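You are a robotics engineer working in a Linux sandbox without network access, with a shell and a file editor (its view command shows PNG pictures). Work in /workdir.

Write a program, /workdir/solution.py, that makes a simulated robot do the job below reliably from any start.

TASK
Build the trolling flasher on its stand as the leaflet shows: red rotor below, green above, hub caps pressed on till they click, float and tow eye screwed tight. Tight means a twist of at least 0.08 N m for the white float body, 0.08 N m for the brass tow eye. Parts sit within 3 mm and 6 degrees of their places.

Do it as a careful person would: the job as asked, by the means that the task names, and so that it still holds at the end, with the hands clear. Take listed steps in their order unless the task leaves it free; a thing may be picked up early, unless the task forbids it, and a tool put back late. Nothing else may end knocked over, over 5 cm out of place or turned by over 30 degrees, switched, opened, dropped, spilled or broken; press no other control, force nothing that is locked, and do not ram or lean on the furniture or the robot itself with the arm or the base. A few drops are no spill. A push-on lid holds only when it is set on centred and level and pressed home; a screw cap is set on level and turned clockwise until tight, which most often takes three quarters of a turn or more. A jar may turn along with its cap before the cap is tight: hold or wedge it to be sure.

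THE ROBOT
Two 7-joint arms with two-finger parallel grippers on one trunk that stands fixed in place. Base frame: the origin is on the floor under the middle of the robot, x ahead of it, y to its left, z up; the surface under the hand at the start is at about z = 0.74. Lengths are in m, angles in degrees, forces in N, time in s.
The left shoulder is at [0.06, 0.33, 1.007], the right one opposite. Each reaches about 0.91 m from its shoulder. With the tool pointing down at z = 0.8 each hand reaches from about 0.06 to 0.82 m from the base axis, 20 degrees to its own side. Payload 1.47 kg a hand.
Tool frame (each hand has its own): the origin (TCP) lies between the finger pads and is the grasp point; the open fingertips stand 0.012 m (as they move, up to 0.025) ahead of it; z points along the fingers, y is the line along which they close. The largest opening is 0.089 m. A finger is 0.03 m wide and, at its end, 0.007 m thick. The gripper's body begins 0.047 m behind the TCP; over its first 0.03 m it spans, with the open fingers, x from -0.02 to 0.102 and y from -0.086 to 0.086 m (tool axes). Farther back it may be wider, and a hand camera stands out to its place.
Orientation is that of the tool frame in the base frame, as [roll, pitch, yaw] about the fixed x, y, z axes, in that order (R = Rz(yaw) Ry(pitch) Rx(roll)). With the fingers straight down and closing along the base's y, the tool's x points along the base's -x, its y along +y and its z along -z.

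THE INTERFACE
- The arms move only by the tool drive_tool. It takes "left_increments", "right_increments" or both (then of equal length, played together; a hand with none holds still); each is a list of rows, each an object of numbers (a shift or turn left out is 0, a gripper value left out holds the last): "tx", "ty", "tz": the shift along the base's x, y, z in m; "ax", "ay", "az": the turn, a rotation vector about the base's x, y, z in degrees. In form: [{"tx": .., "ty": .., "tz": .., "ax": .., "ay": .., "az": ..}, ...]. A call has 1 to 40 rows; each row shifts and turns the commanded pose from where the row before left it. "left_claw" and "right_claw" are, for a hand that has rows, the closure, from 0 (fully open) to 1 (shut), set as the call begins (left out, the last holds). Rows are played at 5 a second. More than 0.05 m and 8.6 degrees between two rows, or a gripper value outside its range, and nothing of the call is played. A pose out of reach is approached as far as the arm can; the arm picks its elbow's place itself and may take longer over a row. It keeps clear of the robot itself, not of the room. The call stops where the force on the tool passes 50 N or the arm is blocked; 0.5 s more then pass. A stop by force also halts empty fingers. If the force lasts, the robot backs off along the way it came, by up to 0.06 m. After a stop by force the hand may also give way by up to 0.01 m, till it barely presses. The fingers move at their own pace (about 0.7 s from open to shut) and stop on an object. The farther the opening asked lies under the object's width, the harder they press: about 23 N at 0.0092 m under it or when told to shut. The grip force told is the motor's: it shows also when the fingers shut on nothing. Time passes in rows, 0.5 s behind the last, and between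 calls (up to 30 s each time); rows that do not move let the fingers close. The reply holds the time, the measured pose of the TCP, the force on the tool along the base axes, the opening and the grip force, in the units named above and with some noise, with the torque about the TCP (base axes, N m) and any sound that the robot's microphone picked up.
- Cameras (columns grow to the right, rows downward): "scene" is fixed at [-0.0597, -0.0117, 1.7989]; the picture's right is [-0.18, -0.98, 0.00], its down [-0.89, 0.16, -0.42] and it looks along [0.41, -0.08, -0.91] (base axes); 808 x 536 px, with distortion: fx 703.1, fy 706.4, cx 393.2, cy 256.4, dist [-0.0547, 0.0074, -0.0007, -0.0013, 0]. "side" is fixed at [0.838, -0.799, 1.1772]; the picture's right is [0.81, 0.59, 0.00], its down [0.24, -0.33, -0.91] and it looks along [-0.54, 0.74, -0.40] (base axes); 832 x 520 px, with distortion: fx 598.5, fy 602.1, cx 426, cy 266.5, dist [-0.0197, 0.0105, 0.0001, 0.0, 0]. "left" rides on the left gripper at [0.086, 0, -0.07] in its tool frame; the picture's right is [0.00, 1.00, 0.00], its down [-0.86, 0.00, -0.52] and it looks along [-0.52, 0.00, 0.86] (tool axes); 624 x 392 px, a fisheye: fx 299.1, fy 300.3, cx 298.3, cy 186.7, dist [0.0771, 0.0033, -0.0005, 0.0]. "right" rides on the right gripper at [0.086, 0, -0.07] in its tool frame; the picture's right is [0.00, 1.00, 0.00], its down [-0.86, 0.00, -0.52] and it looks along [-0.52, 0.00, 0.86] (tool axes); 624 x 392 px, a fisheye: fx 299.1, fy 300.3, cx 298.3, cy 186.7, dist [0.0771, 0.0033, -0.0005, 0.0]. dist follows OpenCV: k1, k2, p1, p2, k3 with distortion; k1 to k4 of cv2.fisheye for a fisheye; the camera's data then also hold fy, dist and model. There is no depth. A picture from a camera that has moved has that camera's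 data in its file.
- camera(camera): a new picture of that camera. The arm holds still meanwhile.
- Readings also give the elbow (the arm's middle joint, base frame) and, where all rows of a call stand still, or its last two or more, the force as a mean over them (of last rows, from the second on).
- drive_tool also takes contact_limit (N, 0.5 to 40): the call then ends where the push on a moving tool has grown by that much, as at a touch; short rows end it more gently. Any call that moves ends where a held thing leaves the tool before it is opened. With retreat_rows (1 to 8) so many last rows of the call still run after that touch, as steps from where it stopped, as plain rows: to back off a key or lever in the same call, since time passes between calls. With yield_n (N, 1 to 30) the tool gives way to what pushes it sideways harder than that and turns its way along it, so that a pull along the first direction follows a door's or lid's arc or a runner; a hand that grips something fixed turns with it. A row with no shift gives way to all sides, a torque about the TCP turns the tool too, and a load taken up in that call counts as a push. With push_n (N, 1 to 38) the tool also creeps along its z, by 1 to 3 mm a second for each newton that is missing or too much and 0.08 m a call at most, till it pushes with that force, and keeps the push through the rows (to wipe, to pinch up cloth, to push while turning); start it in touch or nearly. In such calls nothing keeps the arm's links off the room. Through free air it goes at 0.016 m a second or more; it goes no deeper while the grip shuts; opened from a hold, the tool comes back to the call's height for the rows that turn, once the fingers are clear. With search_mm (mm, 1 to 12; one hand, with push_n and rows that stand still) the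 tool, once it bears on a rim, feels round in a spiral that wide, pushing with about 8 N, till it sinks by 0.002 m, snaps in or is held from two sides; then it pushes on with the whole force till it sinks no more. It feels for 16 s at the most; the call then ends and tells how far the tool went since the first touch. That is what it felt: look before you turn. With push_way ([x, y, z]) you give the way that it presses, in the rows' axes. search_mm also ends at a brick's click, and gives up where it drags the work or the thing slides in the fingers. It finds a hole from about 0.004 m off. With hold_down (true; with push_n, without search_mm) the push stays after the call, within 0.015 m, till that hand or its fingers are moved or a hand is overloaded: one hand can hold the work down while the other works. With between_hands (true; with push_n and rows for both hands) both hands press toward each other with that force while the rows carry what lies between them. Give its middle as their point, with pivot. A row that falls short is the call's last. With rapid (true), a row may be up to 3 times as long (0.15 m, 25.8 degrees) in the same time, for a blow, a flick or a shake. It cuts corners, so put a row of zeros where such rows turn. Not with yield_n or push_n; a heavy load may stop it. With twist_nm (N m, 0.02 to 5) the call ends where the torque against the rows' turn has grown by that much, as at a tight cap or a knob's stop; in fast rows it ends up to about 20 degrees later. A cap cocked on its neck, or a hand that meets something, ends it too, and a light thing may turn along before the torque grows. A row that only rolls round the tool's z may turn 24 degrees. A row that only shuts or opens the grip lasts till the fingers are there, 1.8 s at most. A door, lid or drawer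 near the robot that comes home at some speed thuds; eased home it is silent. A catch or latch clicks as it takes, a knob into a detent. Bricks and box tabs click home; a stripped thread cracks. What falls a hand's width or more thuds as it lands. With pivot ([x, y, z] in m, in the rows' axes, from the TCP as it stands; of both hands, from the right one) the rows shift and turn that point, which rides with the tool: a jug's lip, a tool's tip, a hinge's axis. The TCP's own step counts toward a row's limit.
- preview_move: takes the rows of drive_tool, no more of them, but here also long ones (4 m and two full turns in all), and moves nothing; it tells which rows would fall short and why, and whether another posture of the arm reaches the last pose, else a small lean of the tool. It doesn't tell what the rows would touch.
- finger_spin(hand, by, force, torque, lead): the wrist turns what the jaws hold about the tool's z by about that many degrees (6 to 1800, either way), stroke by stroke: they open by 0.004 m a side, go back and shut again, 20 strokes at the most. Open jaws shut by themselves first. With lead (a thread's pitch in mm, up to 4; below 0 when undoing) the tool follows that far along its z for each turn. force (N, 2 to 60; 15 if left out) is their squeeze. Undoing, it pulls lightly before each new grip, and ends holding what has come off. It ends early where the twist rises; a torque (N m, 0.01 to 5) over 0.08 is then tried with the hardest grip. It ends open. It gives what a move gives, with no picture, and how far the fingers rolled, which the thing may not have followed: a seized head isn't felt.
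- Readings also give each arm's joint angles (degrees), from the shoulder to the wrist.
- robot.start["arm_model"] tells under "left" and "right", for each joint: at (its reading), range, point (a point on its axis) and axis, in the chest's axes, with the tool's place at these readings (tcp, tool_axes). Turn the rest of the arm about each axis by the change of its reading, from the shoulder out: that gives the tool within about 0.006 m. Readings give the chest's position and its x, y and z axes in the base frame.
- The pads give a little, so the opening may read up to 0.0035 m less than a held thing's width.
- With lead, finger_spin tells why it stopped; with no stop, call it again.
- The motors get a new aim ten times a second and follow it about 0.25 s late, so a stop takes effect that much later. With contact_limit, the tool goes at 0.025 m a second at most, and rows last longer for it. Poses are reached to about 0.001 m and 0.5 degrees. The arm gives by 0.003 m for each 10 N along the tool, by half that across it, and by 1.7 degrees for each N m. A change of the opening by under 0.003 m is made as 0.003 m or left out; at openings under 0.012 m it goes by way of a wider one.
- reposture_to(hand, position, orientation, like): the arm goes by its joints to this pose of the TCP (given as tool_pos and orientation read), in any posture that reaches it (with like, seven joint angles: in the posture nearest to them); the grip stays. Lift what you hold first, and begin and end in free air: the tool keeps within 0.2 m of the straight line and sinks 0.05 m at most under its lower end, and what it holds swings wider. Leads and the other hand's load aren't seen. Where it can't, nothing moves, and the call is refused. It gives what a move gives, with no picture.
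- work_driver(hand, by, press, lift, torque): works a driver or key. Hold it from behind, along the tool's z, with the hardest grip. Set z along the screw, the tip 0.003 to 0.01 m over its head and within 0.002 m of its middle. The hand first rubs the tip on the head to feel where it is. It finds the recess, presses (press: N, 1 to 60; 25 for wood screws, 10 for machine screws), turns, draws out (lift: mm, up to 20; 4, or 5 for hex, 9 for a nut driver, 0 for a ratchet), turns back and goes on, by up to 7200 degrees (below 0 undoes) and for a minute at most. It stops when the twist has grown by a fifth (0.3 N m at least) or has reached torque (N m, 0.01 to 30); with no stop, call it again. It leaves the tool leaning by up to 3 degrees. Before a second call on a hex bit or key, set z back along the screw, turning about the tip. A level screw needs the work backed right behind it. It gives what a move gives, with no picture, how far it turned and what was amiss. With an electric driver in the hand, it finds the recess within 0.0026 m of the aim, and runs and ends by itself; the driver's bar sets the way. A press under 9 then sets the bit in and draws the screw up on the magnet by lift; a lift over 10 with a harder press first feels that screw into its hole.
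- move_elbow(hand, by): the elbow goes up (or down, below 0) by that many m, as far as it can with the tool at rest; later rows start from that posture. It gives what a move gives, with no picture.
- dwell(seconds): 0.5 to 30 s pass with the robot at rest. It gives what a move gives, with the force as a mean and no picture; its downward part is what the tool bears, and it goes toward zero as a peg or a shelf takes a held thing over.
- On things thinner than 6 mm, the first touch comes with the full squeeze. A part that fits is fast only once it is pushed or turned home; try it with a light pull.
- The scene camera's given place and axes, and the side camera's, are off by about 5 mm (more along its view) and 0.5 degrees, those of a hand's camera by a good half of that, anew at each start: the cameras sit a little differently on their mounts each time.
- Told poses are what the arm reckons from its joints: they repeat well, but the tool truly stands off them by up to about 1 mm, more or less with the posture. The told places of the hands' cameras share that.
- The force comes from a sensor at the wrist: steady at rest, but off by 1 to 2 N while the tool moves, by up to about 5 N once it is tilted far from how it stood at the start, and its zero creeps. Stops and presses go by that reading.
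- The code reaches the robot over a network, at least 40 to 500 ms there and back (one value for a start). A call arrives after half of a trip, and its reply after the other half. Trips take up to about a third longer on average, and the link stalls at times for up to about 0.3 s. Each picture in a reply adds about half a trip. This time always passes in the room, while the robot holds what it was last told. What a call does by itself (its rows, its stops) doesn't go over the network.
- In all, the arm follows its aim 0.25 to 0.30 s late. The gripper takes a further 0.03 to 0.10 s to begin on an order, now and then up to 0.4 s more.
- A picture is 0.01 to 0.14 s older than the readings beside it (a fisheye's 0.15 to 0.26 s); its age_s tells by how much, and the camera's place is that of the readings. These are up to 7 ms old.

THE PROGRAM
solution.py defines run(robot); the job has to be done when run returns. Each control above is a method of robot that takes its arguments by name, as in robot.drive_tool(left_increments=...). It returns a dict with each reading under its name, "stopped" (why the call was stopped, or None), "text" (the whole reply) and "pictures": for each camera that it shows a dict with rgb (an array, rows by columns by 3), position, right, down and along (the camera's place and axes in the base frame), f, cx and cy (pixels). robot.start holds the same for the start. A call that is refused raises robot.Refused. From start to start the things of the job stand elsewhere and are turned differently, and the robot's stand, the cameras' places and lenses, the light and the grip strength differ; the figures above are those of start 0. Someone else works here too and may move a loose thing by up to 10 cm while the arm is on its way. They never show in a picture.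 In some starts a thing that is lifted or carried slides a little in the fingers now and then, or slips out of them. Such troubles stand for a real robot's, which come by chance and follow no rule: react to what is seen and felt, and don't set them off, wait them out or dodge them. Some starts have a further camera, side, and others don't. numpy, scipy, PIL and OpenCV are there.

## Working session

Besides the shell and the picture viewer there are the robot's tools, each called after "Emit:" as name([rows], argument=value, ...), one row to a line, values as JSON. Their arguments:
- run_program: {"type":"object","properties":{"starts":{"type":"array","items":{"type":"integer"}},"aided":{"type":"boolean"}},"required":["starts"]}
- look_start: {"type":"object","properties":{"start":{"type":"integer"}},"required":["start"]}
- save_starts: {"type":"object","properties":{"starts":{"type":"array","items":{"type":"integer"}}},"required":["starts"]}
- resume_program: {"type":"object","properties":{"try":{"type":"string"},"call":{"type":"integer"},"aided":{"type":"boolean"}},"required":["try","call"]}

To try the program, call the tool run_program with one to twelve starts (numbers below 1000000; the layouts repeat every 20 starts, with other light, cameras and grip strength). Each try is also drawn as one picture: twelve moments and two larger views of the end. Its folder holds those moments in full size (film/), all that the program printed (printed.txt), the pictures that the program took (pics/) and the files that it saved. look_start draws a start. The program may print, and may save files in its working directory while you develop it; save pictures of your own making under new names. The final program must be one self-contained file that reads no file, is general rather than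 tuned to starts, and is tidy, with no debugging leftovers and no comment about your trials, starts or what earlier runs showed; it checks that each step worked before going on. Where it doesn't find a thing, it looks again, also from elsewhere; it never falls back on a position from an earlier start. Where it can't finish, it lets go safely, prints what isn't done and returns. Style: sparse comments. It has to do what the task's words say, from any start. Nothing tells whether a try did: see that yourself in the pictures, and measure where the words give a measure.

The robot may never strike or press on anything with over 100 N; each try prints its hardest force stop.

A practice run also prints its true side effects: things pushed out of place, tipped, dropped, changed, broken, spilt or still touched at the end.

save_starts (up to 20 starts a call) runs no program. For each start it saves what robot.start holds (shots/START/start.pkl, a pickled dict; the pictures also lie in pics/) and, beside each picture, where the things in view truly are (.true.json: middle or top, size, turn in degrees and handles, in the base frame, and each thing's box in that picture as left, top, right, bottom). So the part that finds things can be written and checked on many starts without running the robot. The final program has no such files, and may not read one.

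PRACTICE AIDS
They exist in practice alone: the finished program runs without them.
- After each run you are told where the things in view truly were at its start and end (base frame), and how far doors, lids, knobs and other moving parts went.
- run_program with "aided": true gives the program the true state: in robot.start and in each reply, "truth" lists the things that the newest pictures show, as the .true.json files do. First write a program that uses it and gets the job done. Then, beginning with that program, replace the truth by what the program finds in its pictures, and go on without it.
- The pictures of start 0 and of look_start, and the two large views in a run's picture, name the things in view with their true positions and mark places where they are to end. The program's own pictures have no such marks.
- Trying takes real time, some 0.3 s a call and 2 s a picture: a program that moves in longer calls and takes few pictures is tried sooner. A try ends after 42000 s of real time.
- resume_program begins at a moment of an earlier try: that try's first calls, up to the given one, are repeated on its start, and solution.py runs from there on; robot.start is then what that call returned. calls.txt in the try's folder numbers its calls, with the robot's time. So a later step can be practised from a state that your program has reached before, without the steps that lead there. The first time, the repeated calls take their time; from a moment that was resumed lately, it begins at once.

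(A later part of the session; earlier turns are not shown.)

```bash
cd /workdir; cat tmp/f4.py; echo ----; cat tmp/f5.py; echo ----; cat src/g_room.py; cat dev/sub.py; cat dev/devtools.py; cat dev/logwrap.py
```

```text
import sys,re; sys.path[:0]=['/workdir/dev']
from aims import *
import sol
def feats(kind,T,V):
    out=[]
    for S in (T,T@kind.flip):
        j=judge(kind.shape,S,V); peg=Shape([(kind.shape.solids[1][0]/MM,kind.colour)]) 
        out.append((j[0]-3*j[3],j[3],j[1]))
    return np.subtract(*out)
out=[]
for d in sorted(glob.glob('runs/01[34567]_*'))[int(sys.argv[1])::2]:
    R=Run(d[5:]); prev=''
    for l in open(d+'/notes.txt'):
        m=re.match(r'\[(\d+) .*?\] (\S+) (\S+) (\S+)',l)
        if not m: continue
        n=int(m[1])
        try:
            if m[2]=='examined' and m[4]=='vane' and ' 0 moved' not in l:
                job=job_at(R,n); kind=KINDS[m[3]+' '+m[4]]; V=[R.view(k) for k in R.cams(n-8,n)[-2:]]
                th=min(job.likely(kind),key=lambda t:sum(angle(v.T[:3,2],t.core-v.eye) for v in V))
                for v in V:
                    v.blockers=job.room.fixtures+job.bodies(th)
                    for shape,T in job.bodies(th): v.claim(shape,T)
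                f=identify({kind},th.core,V,job.room,th)
                out.append((d[5:],n,'examine',f.lie,angle(f.T[:3,2],Z),*feats(kind,f.T,V)))
            if m[2]=='grip':
                job=job_at(R,n); h=job.holder
                if h and h.held.sort=='vane':
                    V=[R.view(k) for k in R.cams(n-1,n)]
                    if prev=='sight': job.sight(V,[(h.held.shape,h.T@h.grip)])
                    T,off=fit_held(h,V,0.25 if prev=='sight' else 0.8)
                    out.append((d[5:],n,'aim' if prev=='sight' else 'pass','',0,*feats(h.held,T,V)))
        except (Setback,ValueError) as e: print(d,n,e)
        if m[2] not in('slid?','spun?'): prev=m[2]
pickle.dump(out,open(f'tmp/vflips{sys.argv[1]}.pkl','wb')); print(len(out))
----
import pickle,numpy as np
D=sum((pickle.load(open(f'tmp/vflips{k}.pkl','rb')) for k in (0,1)),[])
for what in('examine','pass','aim'):
    r=[x for x in D if x[2]==what]; A=np.array([x[5:] for x in r]); print(what,len(r),'median',np.median(A,0).round(3))
    for x in sorted(r,key=lambda x:2000*x[7]+3*x[6])[:9]: print('  ',x[0][4:],x[1],x[3],round(x[4]),np.round(x[5:7],1),round(2000*x[7],1),'=>',round(2000*x[7]+3*x[6]))
for what in('pass','aim'):
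    r=[x for x in D if x[2]==what]; print(what,[round(x[5]+3*x[6]) for x in sorted(r,key=lambda x:x[5]+3*x[6])[:10]])
----
# ---------------------------------------------------------------- the room

class Ground:
    """The table seen from above, as several pictures show it together."""

    CELL, CORNER, SIZE = 0.004, np.array([0.1, -0.8]), (225, 425)

    def __init__(self, views):
        self.xy = np.moveaxis(np.indices(self.SIZE), 0, -1) * self.CELL + self.CORNER
        points = np.dstack([self.xy, np.full(self.SIZE, TABLE + 0.008)]).reshape(-1, 3)
        seen = np.zeros((len(points), 3), np.float32)
        for view in views:
            uv = view.project(points).round().astype(int)
            ok = ((uv >= 0) & (uv < view.size)).all(1)
            if view.fisheye:
                ok &= np.linalg.norm(points - view.eye, axis=1) < 0.55
            seen[ok] += view.share(np.array([MAT, WOOD, GREY]), (uv[ok, 1:], uv[ok, :1]))
        mat, wood, grey = np.moveaxis(seen.reshape(*self.SIZE, 3), -1, 0)
        self.wood = (wood > 0.5) & (wood > mat)
        self.mat = (mat > 0.5) & (mat > 0.15 * grey) & ~self.wood
        self.grey = (grey > 0.5) & ~self.mat & ~self.wood

    @classmethod
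    def cells(cls, points):
        i = np.clip(((points[..., :2] - cls.CORNER) / cls.CELL + 0.5).astype(int), 0, np.array(cls.SIZE) - 1)
        return i[..., 0], i[..., 1]

    def local(self, T):
        return np.moveaxis((self.xy - T[:2, 3]) @ T[:2, :2], -1, 0)

    def match(self, inside, outside, x, y, yaws):
        """Best pose of a rectangle that is filled with one thing and bordered by another, and how well it fits."""
        half = int((math.hypot(max(np.abs(x)), y) + 0.03) / self.CELL)
        grid = np.moveaxis(np.mgrid[-half:half + 1, -half:half + 1], 0, -1) * self.CELL
        best = (-1, None)
        for yaw in yaws:
            a, b = np.moveaxis(grid @ turn(Z * yaw)[:2, :2], -1, 0)
            out = np.maximum(np.maximum(x[0] - a, a - x[1]), np.abs(b) - y)
            fit = 0
            for image, kernel in ((inside, (out < 0) & (out > -0.04)), (outside, (out > 0) & (out < 0.02) & (a < x[2]))):
                fit = fit + cv2.filter2D(image.astype(np.float32), -1, kernel / kernel.sum() / 2,
                                         borderType=cv2.BORDER_CONSTANT)
            i = np.unravel_index(fit.argmax(), fit.shape)
            if fit[i] > best[0]:
                best = (fit[i], pose(turn(Z * yaw), [*self.xy[i], TABLE]))
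        return best

    def trays(self):
        found, wood = [], self.wood.copy()
        for _ in range(2):
            fit, T = self.match(wood, self.mat, (-0.115, 0.115, 1), 0.13, range(-42, 43, 6))
            a, b = self.local(T)
            wood[(np.abs(a) < 0.14) & (np.abs(b) < 0.15)] = False
            if fit > 0.55:
                found.append(T)
        return sorted(found, key=lambda T: -T[1, 3])

    def stand(self):
        fit, T = self.match(self.grey, self.mat | self.wood, (-0.06, 0.06, 1), 0.06, range(0, 90, 6))
        return T if fit > 0.7 else None

    def heights(self):
        """Height map of the tall things round the work: leaflet, bin and wall."""
        clear = cv2.morphologyEx((self.mat | self.wood).astype(np.uint8), cv2.MORPH_OPEN, np.ones((4, 4)))
        clear = cv2.morphologyEx(clear, cv2.MORPH_CLOSE, np.ones((38, 38)), borderValue=0)
        middle = np.median(self.xy[self.wood & (self.xy[..., 0] < 0.75)][:, 0])
        height = np.where((cv2.dilate(1 - clear, np.ones((7, 7))) > 0) & (self.xy[..., 0] > middle), 0.12, 0)
        fit, leaflet = self.match(self.grey & (self.xy[..., 0] > middle), self.mat, (0, 0.06, 0.02), 0.21,
                                  range(-24, 25, 2))
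        a, b = self.local(leaflet)
        zone = (a > -0.03) & (a < 0.3) & (np.abs(b) < 0.26)
        height[zone] = np.where(np.abs(b) < 0.225, np.clip((a + 0.006) * 1.73, 0, 0.29), 0)[zone]
        left = self.xy[0, np.flatnonzero(clear.sum(0) > 10).max(), 1]
        height[self.xy[..., 1] > left + 0.01] = 2
        clear[(a > -0.005) & (np.abs(b) < 0.225)] = 0
        return TABLE + height, clear > 0


def fit_flat(shape, T, views, turns):
    """Fits a thing that stands on the table, trying each of the turns that its outline leaves open."""
    near, fits = views_of(T[:3, 3], views, 6), []
    for a in turns:
        S, offsets = refine(shape, T @ pose(turn(Z * a)), near, (6, 4, 3, 2), (8, 8, 0.02, 0.01, 0.01, 8), play=0.7)
        fits.append((judge(shape, S, near, offsets)[3], pose(turn(Z * heading(S[:3, 0])), [*S[:2, 3], TABLE])))
    return max(fits, key=lambda fit: fit[0])


class Room:
    """The table with the trays and the stand that parts lie on, and the tall things round it."""

    LEVELS = TABLE + np.array([0, 12, 24]) * MM

    def __init__(self, ground):
        self.heights, self.open = ground.heights()
        self.trays, self.stand = [], None

    def fit_trays(self, places, views):
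        fits = [[fit_flat(shape, T, views, (0, 180)) for shape in (TRAY, KEEL_TRAY)] for T in places]
        gains = [holder[0] - plain[0] for plain, holder in fits]
        self.trays = [(KEEL_TRAY, fit[1][1]) if gain == max(gains) else (TRAY, fit[0][1]) for fit, gain in zip(fits, gains)]

    @property
    def fixtures(self):
        return self.trays + ([] if self.stand is None else [(STAND, self.stand)])

    def allows(self, points):
        return self.open[Ground.cells(points)]

    def above(self, points):
        """Roughly how far the points are from the table and the tall things."""
        height = self.heights[Ground.cells(points)]
        return (points[..., 2] - height) * np.where(height > TABLE, 0.5, 1)

    def support(self, points):
        """How far the points are from what parts lie on."""
        flat = points.reshape(-1, 3)
        d = flat[:, 2] - TABLE
        for shape, T in self.fixtures if d.min() < 0.06 else ():
            local = apply(inv(T), flat)
            near = (np.abs(local - shape.middle) < shape.half + 0.025).all(1)
            if near.any():
                far = shape.distance(local[near])
                if shape in SLOT_PLACES and far.min() < 0:
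                    far[(far < 0) & (SLOT.distance(apply(inv(SLOT_PLACES[shape]), local[near])) < 0)] = 0
                d[near] = np.minimum(d[near], far)
        return d.reshape(points.shape[:-1])

    def distance(self, points):
        return np.minimum(self.above(points), self.support(points))

    def seats(self, kind):
        """Poses in which a part stands in a socket."""
        if kind.sort == 'vane':
            return [T @ seat @ pose(turn(Z * a)) for _, T in self.trays for seat in RACK_SEATS for a in (0, 90, 180, 270)]
        return [T @ KEEL_SEAT for shape, T in self.trays if shape is KEEL_TRAY and kind.sort == 'keel']


def sub(f,a,b,n=1):
    f='/workdir/src/'+[x for x in __import__('os').listdir('/workdir/src') if x.startswith(f+'_')][0] if len(f)==1 else f
    s=open(f).read(); assert s.count(a)>=1,(f,a); open(f,'w').write(s.replace(a,b) if n==0 else s.replace(a,b,n))
def between(f,a,b,new):
    import os
    f='/workdir/src/'+[x for x in os.listdir('/workdir/src') if x.startswith(f+'_')][0] if len(f)==1 else f
    s=open(f).read(); i=s.index(a); j=s.index(b,i) if b else len(s); open(f,'w').write(s[:i]+new+s[j:])


# ---- development only
import pickle as _pickle, time as _time, traceback as _tb, os as _os
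_state = {'n': 0, 'time': 0, 'file': None, 'shown': 0}
_NAMED = {**{'kind ' + n: k for n, k in KINDS.items()}, **{'shape ' + n: k.shape for n, k in KINDS.items()},
          'STAND': STAND, 'TRAY': TRAY, 'KEEL_TRAY': KEEL_TRAY}


class _P(_pickle.Pickler):
    def persistent_id(self, o):
        if isinstance(o, (Kind, Shape)):
            return next((n for n, x in _NAMED.items() if x is o), None)


class _U(_pickle.Unpickler):
    def persistent_load(self, n):
        return _NAMED[n]

    def find_class(self, module, name):
        return globals()[name] if name in ('Thing', 'Room') else super().find_class(module, name)


def _plain(o):
    if isinstance(o, (Thing, Room)): return ('@' + type(o).__name__, _plain(o.__dict__))
    if isinstance(o, dict): return {k: _plain(v) for k, v in o.items()}
    if isinstance(o, (list, tuple)): return type(o)(_plain(v) for v in o)
    return o


def _rich(o):
    if isinstance(o, tuple) and len(o) == 2 and isinstance(o[0], str) and o[0].startswith('@'):
        x = object.__new__(globals()[o[0][1:]]); x.__dict__.update(_rich(o[1])); return x
    if isinstance(o, dict): return {k: _rich(v) for k, v in o.items()}
    if isinstance(o, (list, tuple)): return type(o)(_rich(v) for v in o)
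    return o


def save_state(f, o):
    with open(f, 'wb') as h: _P(h).dump(_plain(o))


def load_state(f):
    with open(f, 'rb') as h: return _rich(_U(h).load())


def note(*what):
    with np.printoptions(precision=2, suppress=True, linewidth=200):
        text = f"[{_state['n']} t{_state['time']:.0f} c{_time.process_time():.0f}] " + ' '.join(str(round(float(w), 2) if isinstance(w, (float, np.floating)) else w) for w in what)
    text = text.replace('np.float64', '')
    text = __import__('re').sub(r'(\.\d\d)\d+', r'\1', text)
    text = ' '.join(text.split(' ')) if '\n' in text else ' '.join(text.split())
    if _state['file']:
        with open(_state['file'], 'a') as f: print(text, file=f)
    elif _os.environ.get('NOTES'): print(text)


def _crop(c, T, half, n, items, gamma=0.75):
    a = unit(T - c.eye); up = Z if abs(a[2]) < 0.97 else -c.T[:3, 1]; r = unit(np.cross(a, up)); d = np.cross(a, r)
    g = np.linspace(-half, half, n); A, B = np.meshgrid(g, g)
    uv = c.project(T + A.reshape(-1, 1) * r + B.reshape(-1, 1) * d).reshape(n, n, 2).astype(np.float32)
    im = (255 * (cv2.remap(c.rgb, uv[..., 0], uv[..., 1], cv2.INTER_CUBIC) / 255.) ** gamma).astype(np.uint8)
    for k, (shape, S) in enumerate(items):
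        o = Outline(c, shape, S); P = apply(S, o.points) - c.eye; P = P * (norm(T - c.eye) / (P @ a))[:, None] + c.eye - T
        for p in P:
            x, y = (p @ r + half) / (2 * half) * (n - 1), (p @ d + half) / (2 * half) * (n - 1)
            cv2.circle(im, (int(x * 16), int(y * 16)), 10, [(0, 255, 255), (255, 255, 0), (255, 255, 255)][k % 3], -1, cv2.LINE_AA, 4)
    return im


def show(name, views, items, centre, half=0.04, n=300):
    if not _state['file']: return
    im = np.hstack([_crop(v, centre, half, n, items) for v in views])
    cv2.putText(im, f"{_state['n']} {name}", (2, 12), 0, 0.45, (255, 255, 255))
    _state['shown'] += 1
    cv2.imwrite(f"show_{_state['n']:04d}_{_state['shown']:03d}_{name.replace(' ', '_')}.jpg", im[..., ::-1], [cv2.IMWRITE_JPEG_QUALITY, 92])


def checkpoint(job):
    note('======== step', len(job.tower.parts), job.tower.complete or job.tower.wanted.name, [h.name for h in job.hands if h.held])
    if _state['file']:
        save_state(f"state_{_state['n']:04d}.pkl", dict(room=job.room, loose=job.loose, parts=job.tower.parts, surveys=job.surveys, extra={k: getattr(job, k) for k in ('surveyed', 'setbacks', 'misses', 'fastened', 'offered', 'undone', 'unseen', 'slack', 'since')},
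                   hands={h.name: {k: getattr(h, k) for k in ('mount', 'cast', 'bias', 'held', 'grip', 'width', 'sets', 'told', 'q', 'opening', 'sent', 'tried')} for h in job.hands}))


def resumed(make, robot):
    if not robot.start.get('time', 1) or not _os.path.exists('/workdir/tmp/resume.txt'):
        return make(robot)
    import glob
    name, n = open('/workdir/tmp/resume.txt').read().split()
    now, robot.start = robot.start, _pickle.load(open(f'/workdir/shots/{int(name.split("start")[1].split("_")[0]) % 20}/start.pkl', 'rb'))
    with open(f'/workdir/runs/{name}/log.pkl', 'rb') as f:
        first = _pickle.load(f)[2]
    if 'arm_model' in first: robot.start = first
    job, state = make(robot), load_state(f'/workdir/runs/{name}/state_{int(n):04d}.pkl')
    job.room = job.tower.room = state['room']
    job.loose, job.tower.parts, job.surveys = state['loose'], state['parts'], state['surveys']
    job.__dict__.update(state.get('extra', {'surveyed': True}))
    for h in job.hands: h.__dict__.update({'sent': state['hands'][h.name]['told'], **state['hands'][h.name]})
    job.rig.call('dwell', seconds=0.5)
    return job


# ---- development only


_CAP = 2800


class _Logged:
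    def __init__(self, robot):
        self.robot, self.Refused, self.start = robot, robot.Refused, robot.start
        self.file = open('log.pkl', 'wb')
        self.n = 0
        self.keep('start', {}, robot.start)

    def keep(self, name, args, reply):
        if isinstance(reply, dict):
            reply = dict(reply)
            if 'pictures' in reply:
                reply['pictures'] = {k: {a: b for a, b in v.items() if a != 'rgb'} for k, v in reply['pictures'].items()}
        _pickle.dump((name, args, reply, _time.process_time()), self.file)
        self.file.flush()

    def __getattr__(self, name):
        def call(**args):
            try:
                reply = getattr(self.robot, name)(**args)
            except self.robot.Refused as e:
                self.keep(name, args, str(e))
                self.n += 1
                raise
            self.keep(name, args, reply)
            self.n += 1
            if isinstance(reply, dict) and 'time' in reply:
                _state['time'] = reply['time']
            _state['n'] = self.n
            if _state['time'] > _CAP:
                raise TimeoutError('development time cap')
            return reply
        return call


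_run = run


def run(robot):
    _state['file'] = 'notes.txt'
    try:
        _run(_Logged(robot))
    except Exception:
        note(_tb.format_exc())
        print(_tb.format_exc()[-700:])
    import resource
    print('cpu', round(_time.process_time()), 'calls', _state['n'], 'MB', resource.getrusage(0).ru_maxrss // 1024)
```

```bash
cd /workdir; cat src/c_parts.py src/k_tower.py src/a_geom.py
```

```text
RED, GREEN, PINK, GOLD, ORANGE, PALE, GREY, WOOD, MAT, HOLE = range(10)
HOLE_RADIUS = 17 * MM


def bore(radius, height):
    return [(lathe((radius, height), sides=16), Z), (lathe((radius, 0), sides=16), -Z)]


def vane_shape(colour):
    x = np.array([11, 16, 23, 31, 40, 49, 58, 67, 75, 82.0])
    w = np.array([6.8, 9.65, 12.5, 14.4, 15.3, 14.9, 13.15, 10.1, 5.6, 0.3])
    leaf = np.vstack([np.c_[x, side * w, np.full(len(x), z)] for side in (-1, 1) for z in (-0.5, 0.5)])
    leaf = leaf @ turn(X * (30 if colour == RED else -30)).T + [0, 0, 5.5]
    peg = np.vstack([box((-4, 4), (-4, 4), (-9, 0)), oblong((-3, 3), (-3, 3), -10)])
    return Shape([(box((-7.5, 11), (-6, 6), (0, 11)), colour), (peg, colour), (leaf, PALE)])


def hub_shape(colour):
    holes = [(oblong((12.9, 21.1), (-4.1, 4.1), z) @ turn(Z * 90 * k).T, side)
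             for k in range(4) for z, side in ((11.7, Z), (0, -Z))]
    return Shape([(lathe((28.2, 0), (28.2, 11.7), sides=64), colour), (lathe((7.3, 11.7), (7.3, 24)), colour)],
                 holes + bore(3.2, 24), spacing=2)


def cap_shape(colour):
    return Shape([(lathe((23.5, 0), (23.5, 1.5), sides=64), colour), (lathe((8.7, 1.5), (8.7, 10.3)), colour)],
                 bore(2.6, 10.3), spacing=2)


def eye_shape():
    outline = ((6.4, 7.6), (13, 14.9), (11.7, 26.1), (7.2, 29.7))
    plate = np.array([(side * w, y, z) for w, z in outline for side in (-1, 1) for y in (-2, 2)])
    holes = [(lathe((3.6, 2), sides=16) @ turn(X * side * -90).T + [0, 0, 21.5], side * Y) for side in (-1, 1)]
    return Shape([(lathe((7, 0), (7, 8)), GOLD), (plate, GOLD)], holes + [(lathe((2.4, 0), sides=12), -Z)])


def pins(*places):
    return [(box((x - 2, x + 2), (y - 2, y + 2), (12, 17)), WOOD) for x, y in places]


def finger_tip(opening):
    """How far (mm) the fingertips stand ahead of the tool's origin."""
    return math.sqrt(55 ** 2 - (opening / 2 - 8.98) ** 2) - 30.04


@functools.lru_cache(64)
def finger_shape(opening):
    tip, solids = finger_tip(opening), []
    for side in (-1, 1):
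        a, b, c, d = side * (opening / 2 + np.array([0, 2.4, 7.2, 14]))
        for half, y, end in ((14.7, (a, b), tip - 1.2), (15, (b, c), tip)):
            solids.append((np.vstack([box((-half, half), y, (tip - 40, end - 1.5)), box((-13.3, 13.3), y, (end,))]), GREY))
        solids.append((box((-7, 7), (c, d), (tip - 40, tip - 11)), GREY))
    return Shape(solids)


@functools.lru_cache(64)
def link_shape(opening):
    """The links behind the fingers, and the gripper's housing."""
    tip, half = finger_tip(opening), opening / 2
    swung = math.atan2(half - 8.98, tip + 30.04) - math.atan2(35.5, 42)
    elbow = np.array([35, -91]) + np.array([[52, 20], [40, -2]]) @ turn(Z * -math.degrees(swung))[:2, :2].T
    link = [(half + 3, tip - 40), (half + 16, tip - 38), (half + 34, tip - 58), (14, -76), (35, -98), *elbow]
    solids = [np.array([(x, side * y, z) for y, z in link for x in (-15, 15)]) for side in (-1, 1)]
    return Shape([(vertices, GREY) for vertices in solids + [box((-22, 32), (-53, 53), (-110, -47))]], spacing=6)


def gripper(T, opening):
    opening = max(0, round(opening * 2) / 2)
    return [(finger_shape(opening), T), (link_shape(opening), T), (WRIST, T)]


WRIST = Shape([(vertices, GREY) for vertices in (
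    lathe((45, -290), (45, -100), sides=12), box((-57, -22), (-18, 18), (-122, -85)), box((69, 104), (-16, 16), (-93, -57)),
    np.vstack([box((30, 45), (-7, 7), (-132, -118)), box((78, 92), (-7, 7), (-90, -76))]))], spacing=8)
BEAD = Shape([(lathe((5.6, 0), (7.05, 1.5), (7.05, 10.5), (5.6, 12)), PINK)], bore(3.6, 12), spacing=1.2)
KEEL = Shape([(box((-18, 18), (-6, 6), (0, 32)), GOLD), (lathe((2.35, 32), (2.35, 85.8), (1.4, 87), sides=16), PALE)])
FLOAT = Shape([(lathe((8, 0), (8, 7.4)), GOLD), (lathe((8.3, 7.4), (15, 15), (15, 21)), PALE),
               (lathe((15, 21), (15, 29)), ORANGE), (lathe((15, 29), (15, 35), (7.3, 44)), PALE),
               (lathe((2.35, 44), (2.35, 109.8), (1.4, 111), sides=16), PALE)])
EYE = eye_shape()
STAND = Shape([(box((-60, 60), (-60, 60), (0, 12)), GREY), (box((-28.1, 28.1), (-15.4, 15.4), (12, 31.7)), PALE)],
              [(oblong((-18.2, 18.2), (-6.2, 6.2), 31.7), Z)], spacing=3)
BOARD = [(box((-115, 115), (-130, 130), (0, 12)), WOOD), (box((18, 42), (-120, 120), (12, 24)), WOOD)]
TRAY = Shape(BOARD + pins((-80, 95), (-80, 45), (-25, 82)), spacing=5)
KEEL_TRAY = Shape(BOARD + pins((-80, -45), (-80, -95)) + [(box((-45, -15), (-108, -52), (12, 24)), WOOD)], spacing=5)
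RACK_SEATS = [pose(None, np.array([30, y, 24]) * MM) for y in (-93, -31, 31, 93)]
KEEL_SEAT = pose(turn(Z * 90), np.array([-30, -80, 13]) * MM)
SLOT = Shape([(box((-20, 20), (-8, 8), (0, 22)), HOLE)], spacing=10)
SLOT_PLACES = {KEEL_TRAY: KEEL_SEAT, STAND: pose(None, Z * 16 * MM)}


# --------------------------------------------------------------- the tower

# The leaflet's order, with the height (mm) of each part's seat above the table.
STEPS = [('keel', 16), ('bead', 48), ('red hub', 60), *[('red vane', 72)] * 4, ('red cap', 84.5), ('float', 96.7),
         ('bead', 140.7), ('green hub', 152.7), *[('green vane', 164.7)] * 4, ('green cap', 177.2), ('bead', 187.6), ('eye', 201.2)]
SCREWED = ('float', 'eye')
KEEL_ROD = Shape([(vertices / MM, colour) for vertices, colour in KEEL.solids[1:]])


def bodies_of(things):
    return [(thing.shape, thing.T) for thing in things]


class Tower:
    """What has been built on the stand so far."""

    def __init__(self, room):
        self.room, self.parts = room, []

    @property
    def wanted(self):
        return KINDS[STEPS[len(self.parts)][0]]

    @property
    def complete(self):
        return len(self.parts) == len(STEPS)

    def needs(self, kind):
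        return sum(name == kind.name for name, _ in STEPS[len(self.parts):])

    def last(self, *sorts):
        return next((part for part in reversed(self.parts) if part.kind.sort in sorts), None)

    def seats(self):
        """The poses in which the next part is at home."""
        if self.wanted.sort != 'vane':
            seat = shifted(self.room.stand, Z * STEPS[len(self.parts)][1] * MM)
            step = self.wanted.spin if self.wanted.sort in ('keel', 'hub') else 15
            return np.array([seat @ pose(turn(Z * a)) for a in range(0, 360, step)])
        holes = [T @ pose(None, [HOLE_RADIUS, 0, 0.012]) for T in twins(self.last('hub').kind, self.last('hub').T)]
        return np.array([T for T in holes if all(gap(T, part.T)[0] > 0.005 for part in self.parts)])

    def top(self):
        """The height at which the next part begins to go in."""
        if self.wanted.sort in ('keel', 'vane'):
            return self.seats()[0, 2, 3] + (0.016 if self.wanted.sort == 'keel' else 0.01)
        shaft = self.last('keel', 'float')
        return apply(shaft.T, shaft.shape.vertices)[:, 2].max()

    def entry(self):
        return self.top() - self.seats()[0, 2, 3]

    def touches(self, point):
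        return any(part.shape.distance(apply(inv(part.T), point[None]))[0] < 3 * MM for part in self.parts)

    def spins(self):
        """The angles by which the top rotor may have spun unseen: the likelier ones, then the others."""
        if not any(part.kind.sort == 'hub' for part in self.head()):
            return []
        blades = [part.T[:3, 0] for part in self.head() if part.kind.sort == 'vane']
        period = 360 if norm(sum(blades)) > 0.5 else 180 if len(blades) == 2 else 90
        return [(-36, -24, -12, 12, 24, 36), range(48, period - 47, 12)][:1 + (period > 90)]

    def head(self):
        """The topmost parts that turn as one."""
        base = self.last('float') or self.last('hub') or self.last('keel')
        return self.parts[self.parts.index(base):] if base else []

    def landmark(self, F):
        """The shape, in the frame F, by which the next seat is found, and the bodies that only stand in the way."""
        head = self.head()
        if not head:
            return joined([(STAND, inv(F) @ self.room.stand)]), self.room.trays
        bodies = bodies_of(head) + [(KEEL_ROD, self.parts[0].T)] * (head[0].kind.sort == 'hub')
        rest = [part for part in self.parts[1:] if part not in head]
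        return joined([(shape, inv(F) @ T) for shape, T in bodies]), bodies_of(rest) + [(STAND, self.room.stand)]

    def move(self, D):
        for part in self.parts:
            part.T = D @ part.T
        self.room.stand = D @ self.room.stand

    def follow(self, D):
        """Takes over how a sighting found the top of the tower shifted, and its rotor spun."""
        centre = np.r_[self.room.stand[:2, 3], self.parts[-1].T[2, 3] if self.parts else TABLE]
        for part in self.head() if self.spins() else ():
            part.T = turned(part.T, turn(Z * heading(D[:3, 0])), centre)
        self.move(pose(None, (apply(D, centre) - centre) * [1, 1, 0]))


def sits(kind, T, seat):
    """Whether a part in this pose is at home on the seat, or on the thread that leads there."""
    if kind.sort == 'bead' and T[2, 2] < 0:
        T = twins(kind, T)[-1]
    x, y, z = apply(inv(seat), T[:3, 3])
    if kind.sort in SCREWED:
        return max(abs(z), math.hypot(x, y)) < 5 * MM
    askew = gap(T, seat)[1] if kind.sort in ('keel', 'vane') else angle(T[:3, 2], seat[:3, 2])
    return abs(z) < 2.5 * MM and math.hypot(x, y) < 3.5 * MM and (askew < 6 or kind.sort == 'bead')

"""Builds the trolling flasher on its stand.

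Parts are located by fitting their shapes to hand-camera pictures. A part that
cannot be picked up the way it has to be set on is passed from hand to hand.
Every part is measured again in the fingers, and checked once it is in place.
"""
import collections
import contextlib
import copy
import functools
import itertools
import math

import cv2
import numpy as np
from scipy.spatial import ConvexHull
from scipy.spatial.distance import cdist
from scipy.spatial.transform import Rotation

MM = 0.001
X, Y, Z = np.eye(3)
HANDS = ('left', 'right')
OTHER = {'left': 'right', 'right': 'left'}


# ---------------------------------------------------------------- geometry

def norm(v):
    return float(np.linalg.norm(v))


def unit(v):
    v = np.asarray(v, float)
    return v / (np.linalg.norm(v, axis=-1, keepdims=True) + 1e-12)


def turn(vector):
    """Rotation matrix of a rotation vector in degrees."""
    return cv2.Rodrigues(np.radians(np.asarray(vector, float)))[0]


def turn_of(R):
    return Rotation.from_matrix(R[:3, :3]).as_rotvec(degrees=True)


def angle(a, b):
    return math.degrees(math.atan2(norm(np.cross(a, b)), float(np.dot(a, b))))


def heading(v):
    return math.degrees(math.atan2(v[1], v[0]))


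def wrap(a, period=360.0):
    return (a + period / 2) % period - period / 2


def swing(a, b):
    """Smallest rotation that takes direction a to b."""
    axis = np.cross(a, b)
    if norm(axis) < 1e-9:
        axis = np.cross(a, X if abs(a[0]) < 0.9 else Y)
    return turn(unit(axis) * angle(a, b))


def pose(R=None, p=(0, 0, 0)):
    T = np.eye(4)
    if R is not None:
        T[:3, :3] = R
    T[:3, 3] = p
    return T


def inv(T):
    return pose(T[:3, :3].T, -T[:3, :3].T @ T[:3, 3])


def apply(T, points):
    return np.asarray(points) @ T[:3, :3].T + T[:3, 3]


def shifted(T, by):
    return pose(T[:3, :3], T[:3, 3] + by)


def turned(T, R, about):
    return pose(R @ T[:3, :3], about + R @ (T[:3, 3] - about))


def frame(y, z, p=(0, 0, 0)):
    y = unit(y)
    z = unit(z - y * np.dot(y, z))
    return pose(np.column_stack([np.cross(y, z), y, z]), p)


def pointing_down(yaw, p):
    """Tool pose with the fingers down and the camera looking towards yaw."""
    return pose(turn(Z * yaw) @ np.diag([-1.0, 1.0, -1.0]), p)


def gap(A, B):
    return norm(A[:3, 3] - B[:3, 3]), norm(turn_of(A[:3, :3] @ B[:3, :3].T))


def between(A, B, s):
    R = turn(turn_of(B[:3, :3] @ A[:3, :3].T) * s) @ A[:3, :3]
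    return pose(R, A[:3, 3] * (1 - s) + B[:3, 3] * s)
```

```bash
cd /workdir; grep -c 'reposture refused' runs/01[4-7]_*/notes.txt | awk -F: '{printf "%s:%s ", substr($1,15,3), $2}'; echo; grep -h 'reposture refused' runs/01[4-7]_*/notes.txt | awk '{print $6}' | sort | uniq -c; grep 'posture off' runs/01[4-7]_*/notes.txt | cut -c1-200 | head; grep -n 'reposture\|route(' src/*.py dev/mock.py | cut -c1-170
```

```text
101:2 102:7 108:6 100:2 104:8 107:7 113:6 119:10 103:6 105:2 106:4 109:2 110:0 111:0 112:7 114:2 115:11 116:3 117:0 118:2 
     50 0.25
     29 0.33
      7 0.5
      1 1
runs/014_start101/notes.txt:[192 t330 c48] posture off [ 18.3 1.7 23.1 124.8 -18.9 65.9 132.1] [ 41.3 1.38 -0.07 124.98 -18.5 65.76 131.56]
runs/014_start101/notes.txt:[560 t1014 c121] posture off [ -23.7 -66.3 14.4 139.8 -145. -61.7 29. ] [ 37.98 -87.77 6.44 162.13 -16.94 62.96 -91.75]
runs/014_start108/notes.txt:[31 t74 c28] posture off [-12. -1.1 15.2 139.9 1.3 40. -27.5] [ 3.31 -0.85 -0. 139.68 0.8 40.15 -27.32]
runs/014_start108/notes.txt:[682 t1420 c121] posture off [-13.3 2.2 21.7 114.5 38. 82.8 -13.1] [ 7.85 2.3 0.18 114.25 38.5 83.34 -13.74]
runs/015_start100/notes.txt:[489 t874 c102] posture off [ -6.6 -1.6 19.2 126.6 42.5 64.1 65.3] [ 13.21 -1.52 -0.15 126.58 41.92 63.71 65.87]
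runs/015_start104/notes.txt:[664 t1316 c162] posture off [ 5.5 8.1 39.5 128.2 -60.3 -10.1 46.4] [ 37.18 6.15 6.72 129.46 -56.9 -14.15 45.73]
runs/015_start107/notes.txt:[447 t762 c109] posture off [ 20. 3.4 15.2 109.3 14.3 72.6 67.3] [ 34.86 3.11 0.12 109.35 14.92 72.79 67.03]
runs/015_start113/notes.txt:[328 t495 c87] posture off [ 4.4 0.9 -19.4 141.3 34.7 82.4 25.6] [-14.86 0.57 0.03 141.66 34.61 82.03 26.02]
runs/015_start113/notes.txt:[520 t821 c111] posture off [ 17.4 -3.1 14.1 118.6 21.4 55.4 110.9] [ 31.99 -3.01 -0.2 118.78 20.62 55.03 111.78]
runs/015_start113/notes.txt:[710 t1104 c139] posture off [ 63.3 -31.5 -0.5 169.5 14.2 -10.6 77.4] [ 61.3 -31.6 -2.04 169.7 1.97 -10.52 86.83]
src/i_hand.py:131:    def reposture(self, T, q):
src/i_hand.py:136:                stopped = self.call('reposture_to', [T], hand=self.name, position=(T[:3, 3] - self.bias).tolist(),
src/i_hand.py:140:                note('reposture refused', share, self.q, q)
src/i_hand.py:346:    def route(self, hand, goal, roundabout=False):
src/l_job.py:97:        legs = self.space(hand).route(hand, goal, roundabout)
src/l_job.py:103:                hand.reposture(T, q)
src/l_job.py:184:                hand.reposture(goal, hand.chain.posture(goal))
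dev/mock.py:104:    def reposture_to(s,hand,position,orientation,like):
dev/mock.py:149:            for h in job.hands: T=perch(0.42,0.38*h.side,0.97); h.reposture(T,h.chain.posture(T))
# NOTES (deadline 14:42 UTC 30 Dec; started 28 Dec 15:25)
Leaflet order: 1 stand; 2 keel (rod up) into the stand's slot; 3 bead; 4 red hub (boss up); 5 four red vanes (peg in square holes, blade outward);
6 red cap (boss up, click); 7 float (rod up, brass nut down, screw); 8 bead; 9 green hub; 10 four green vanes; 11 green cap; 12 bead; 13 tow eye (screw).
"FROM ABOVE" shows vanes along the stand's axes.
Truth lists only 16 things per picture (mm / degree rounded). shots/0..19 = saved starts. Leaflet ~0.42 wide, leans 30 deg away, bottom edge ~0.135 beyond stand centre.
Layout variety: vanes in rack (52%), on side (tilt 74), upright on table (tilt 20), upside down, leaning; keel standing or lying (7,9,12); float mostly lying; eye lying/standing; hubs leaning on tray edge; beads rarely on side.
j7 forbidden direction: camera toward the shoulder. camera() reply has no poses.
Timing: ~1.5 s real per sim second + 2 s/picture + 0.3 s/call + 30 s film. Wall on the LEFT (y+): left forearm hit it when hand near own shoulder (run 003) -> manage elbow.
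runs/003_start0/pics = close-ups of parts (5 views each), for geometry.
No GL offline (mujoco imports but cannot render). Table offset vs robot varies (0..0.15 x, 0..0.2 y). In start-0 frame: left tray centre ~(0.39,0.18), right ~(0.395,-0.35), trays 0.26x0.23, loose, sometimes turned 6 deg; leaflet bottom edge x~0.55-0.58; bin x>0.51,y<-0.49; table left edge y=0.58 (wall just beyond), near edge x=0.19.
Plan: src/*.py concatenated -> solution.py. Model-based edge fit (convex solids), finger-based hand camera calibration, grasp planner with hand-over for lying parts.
## Measured dims (mm)
vane (origin peg axis at block underside): block x -7.5..11,y+-6,z 0..11; peg +-4, 10 long, chamfer; blade centre z5.5, pitch red +30 / green -30 about x, tip 82, half width 15.3
hub r28 h11.5, boss r7.5 to 24, holes centre r17 half 4.1, bore r2.8; cap r23.5 h2, boss r8.7 to 10; bead r7.5 h12 (chamfers)
keel 36x12x32, rod r2.5 to 87; float nut r8 h7.4, r15 z15..35, band 21..29, r7 at 44, rod to 111; eye nut r7 h8, plate +-13 (~4 thick) to 30, hole r3.6 at 21.5
stand plate 120x120x14, block 56x30 to 33, slot 37x13; tray 235x265x12, rack x 18.5..43, y+-122.7, top 24 (tray frame); small pins on trays
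dev/dims.py = dimension fitter; dev/util.py = crop/ortho/save helpers; dev/build.sh concatenates src -> dev/sol.py
```

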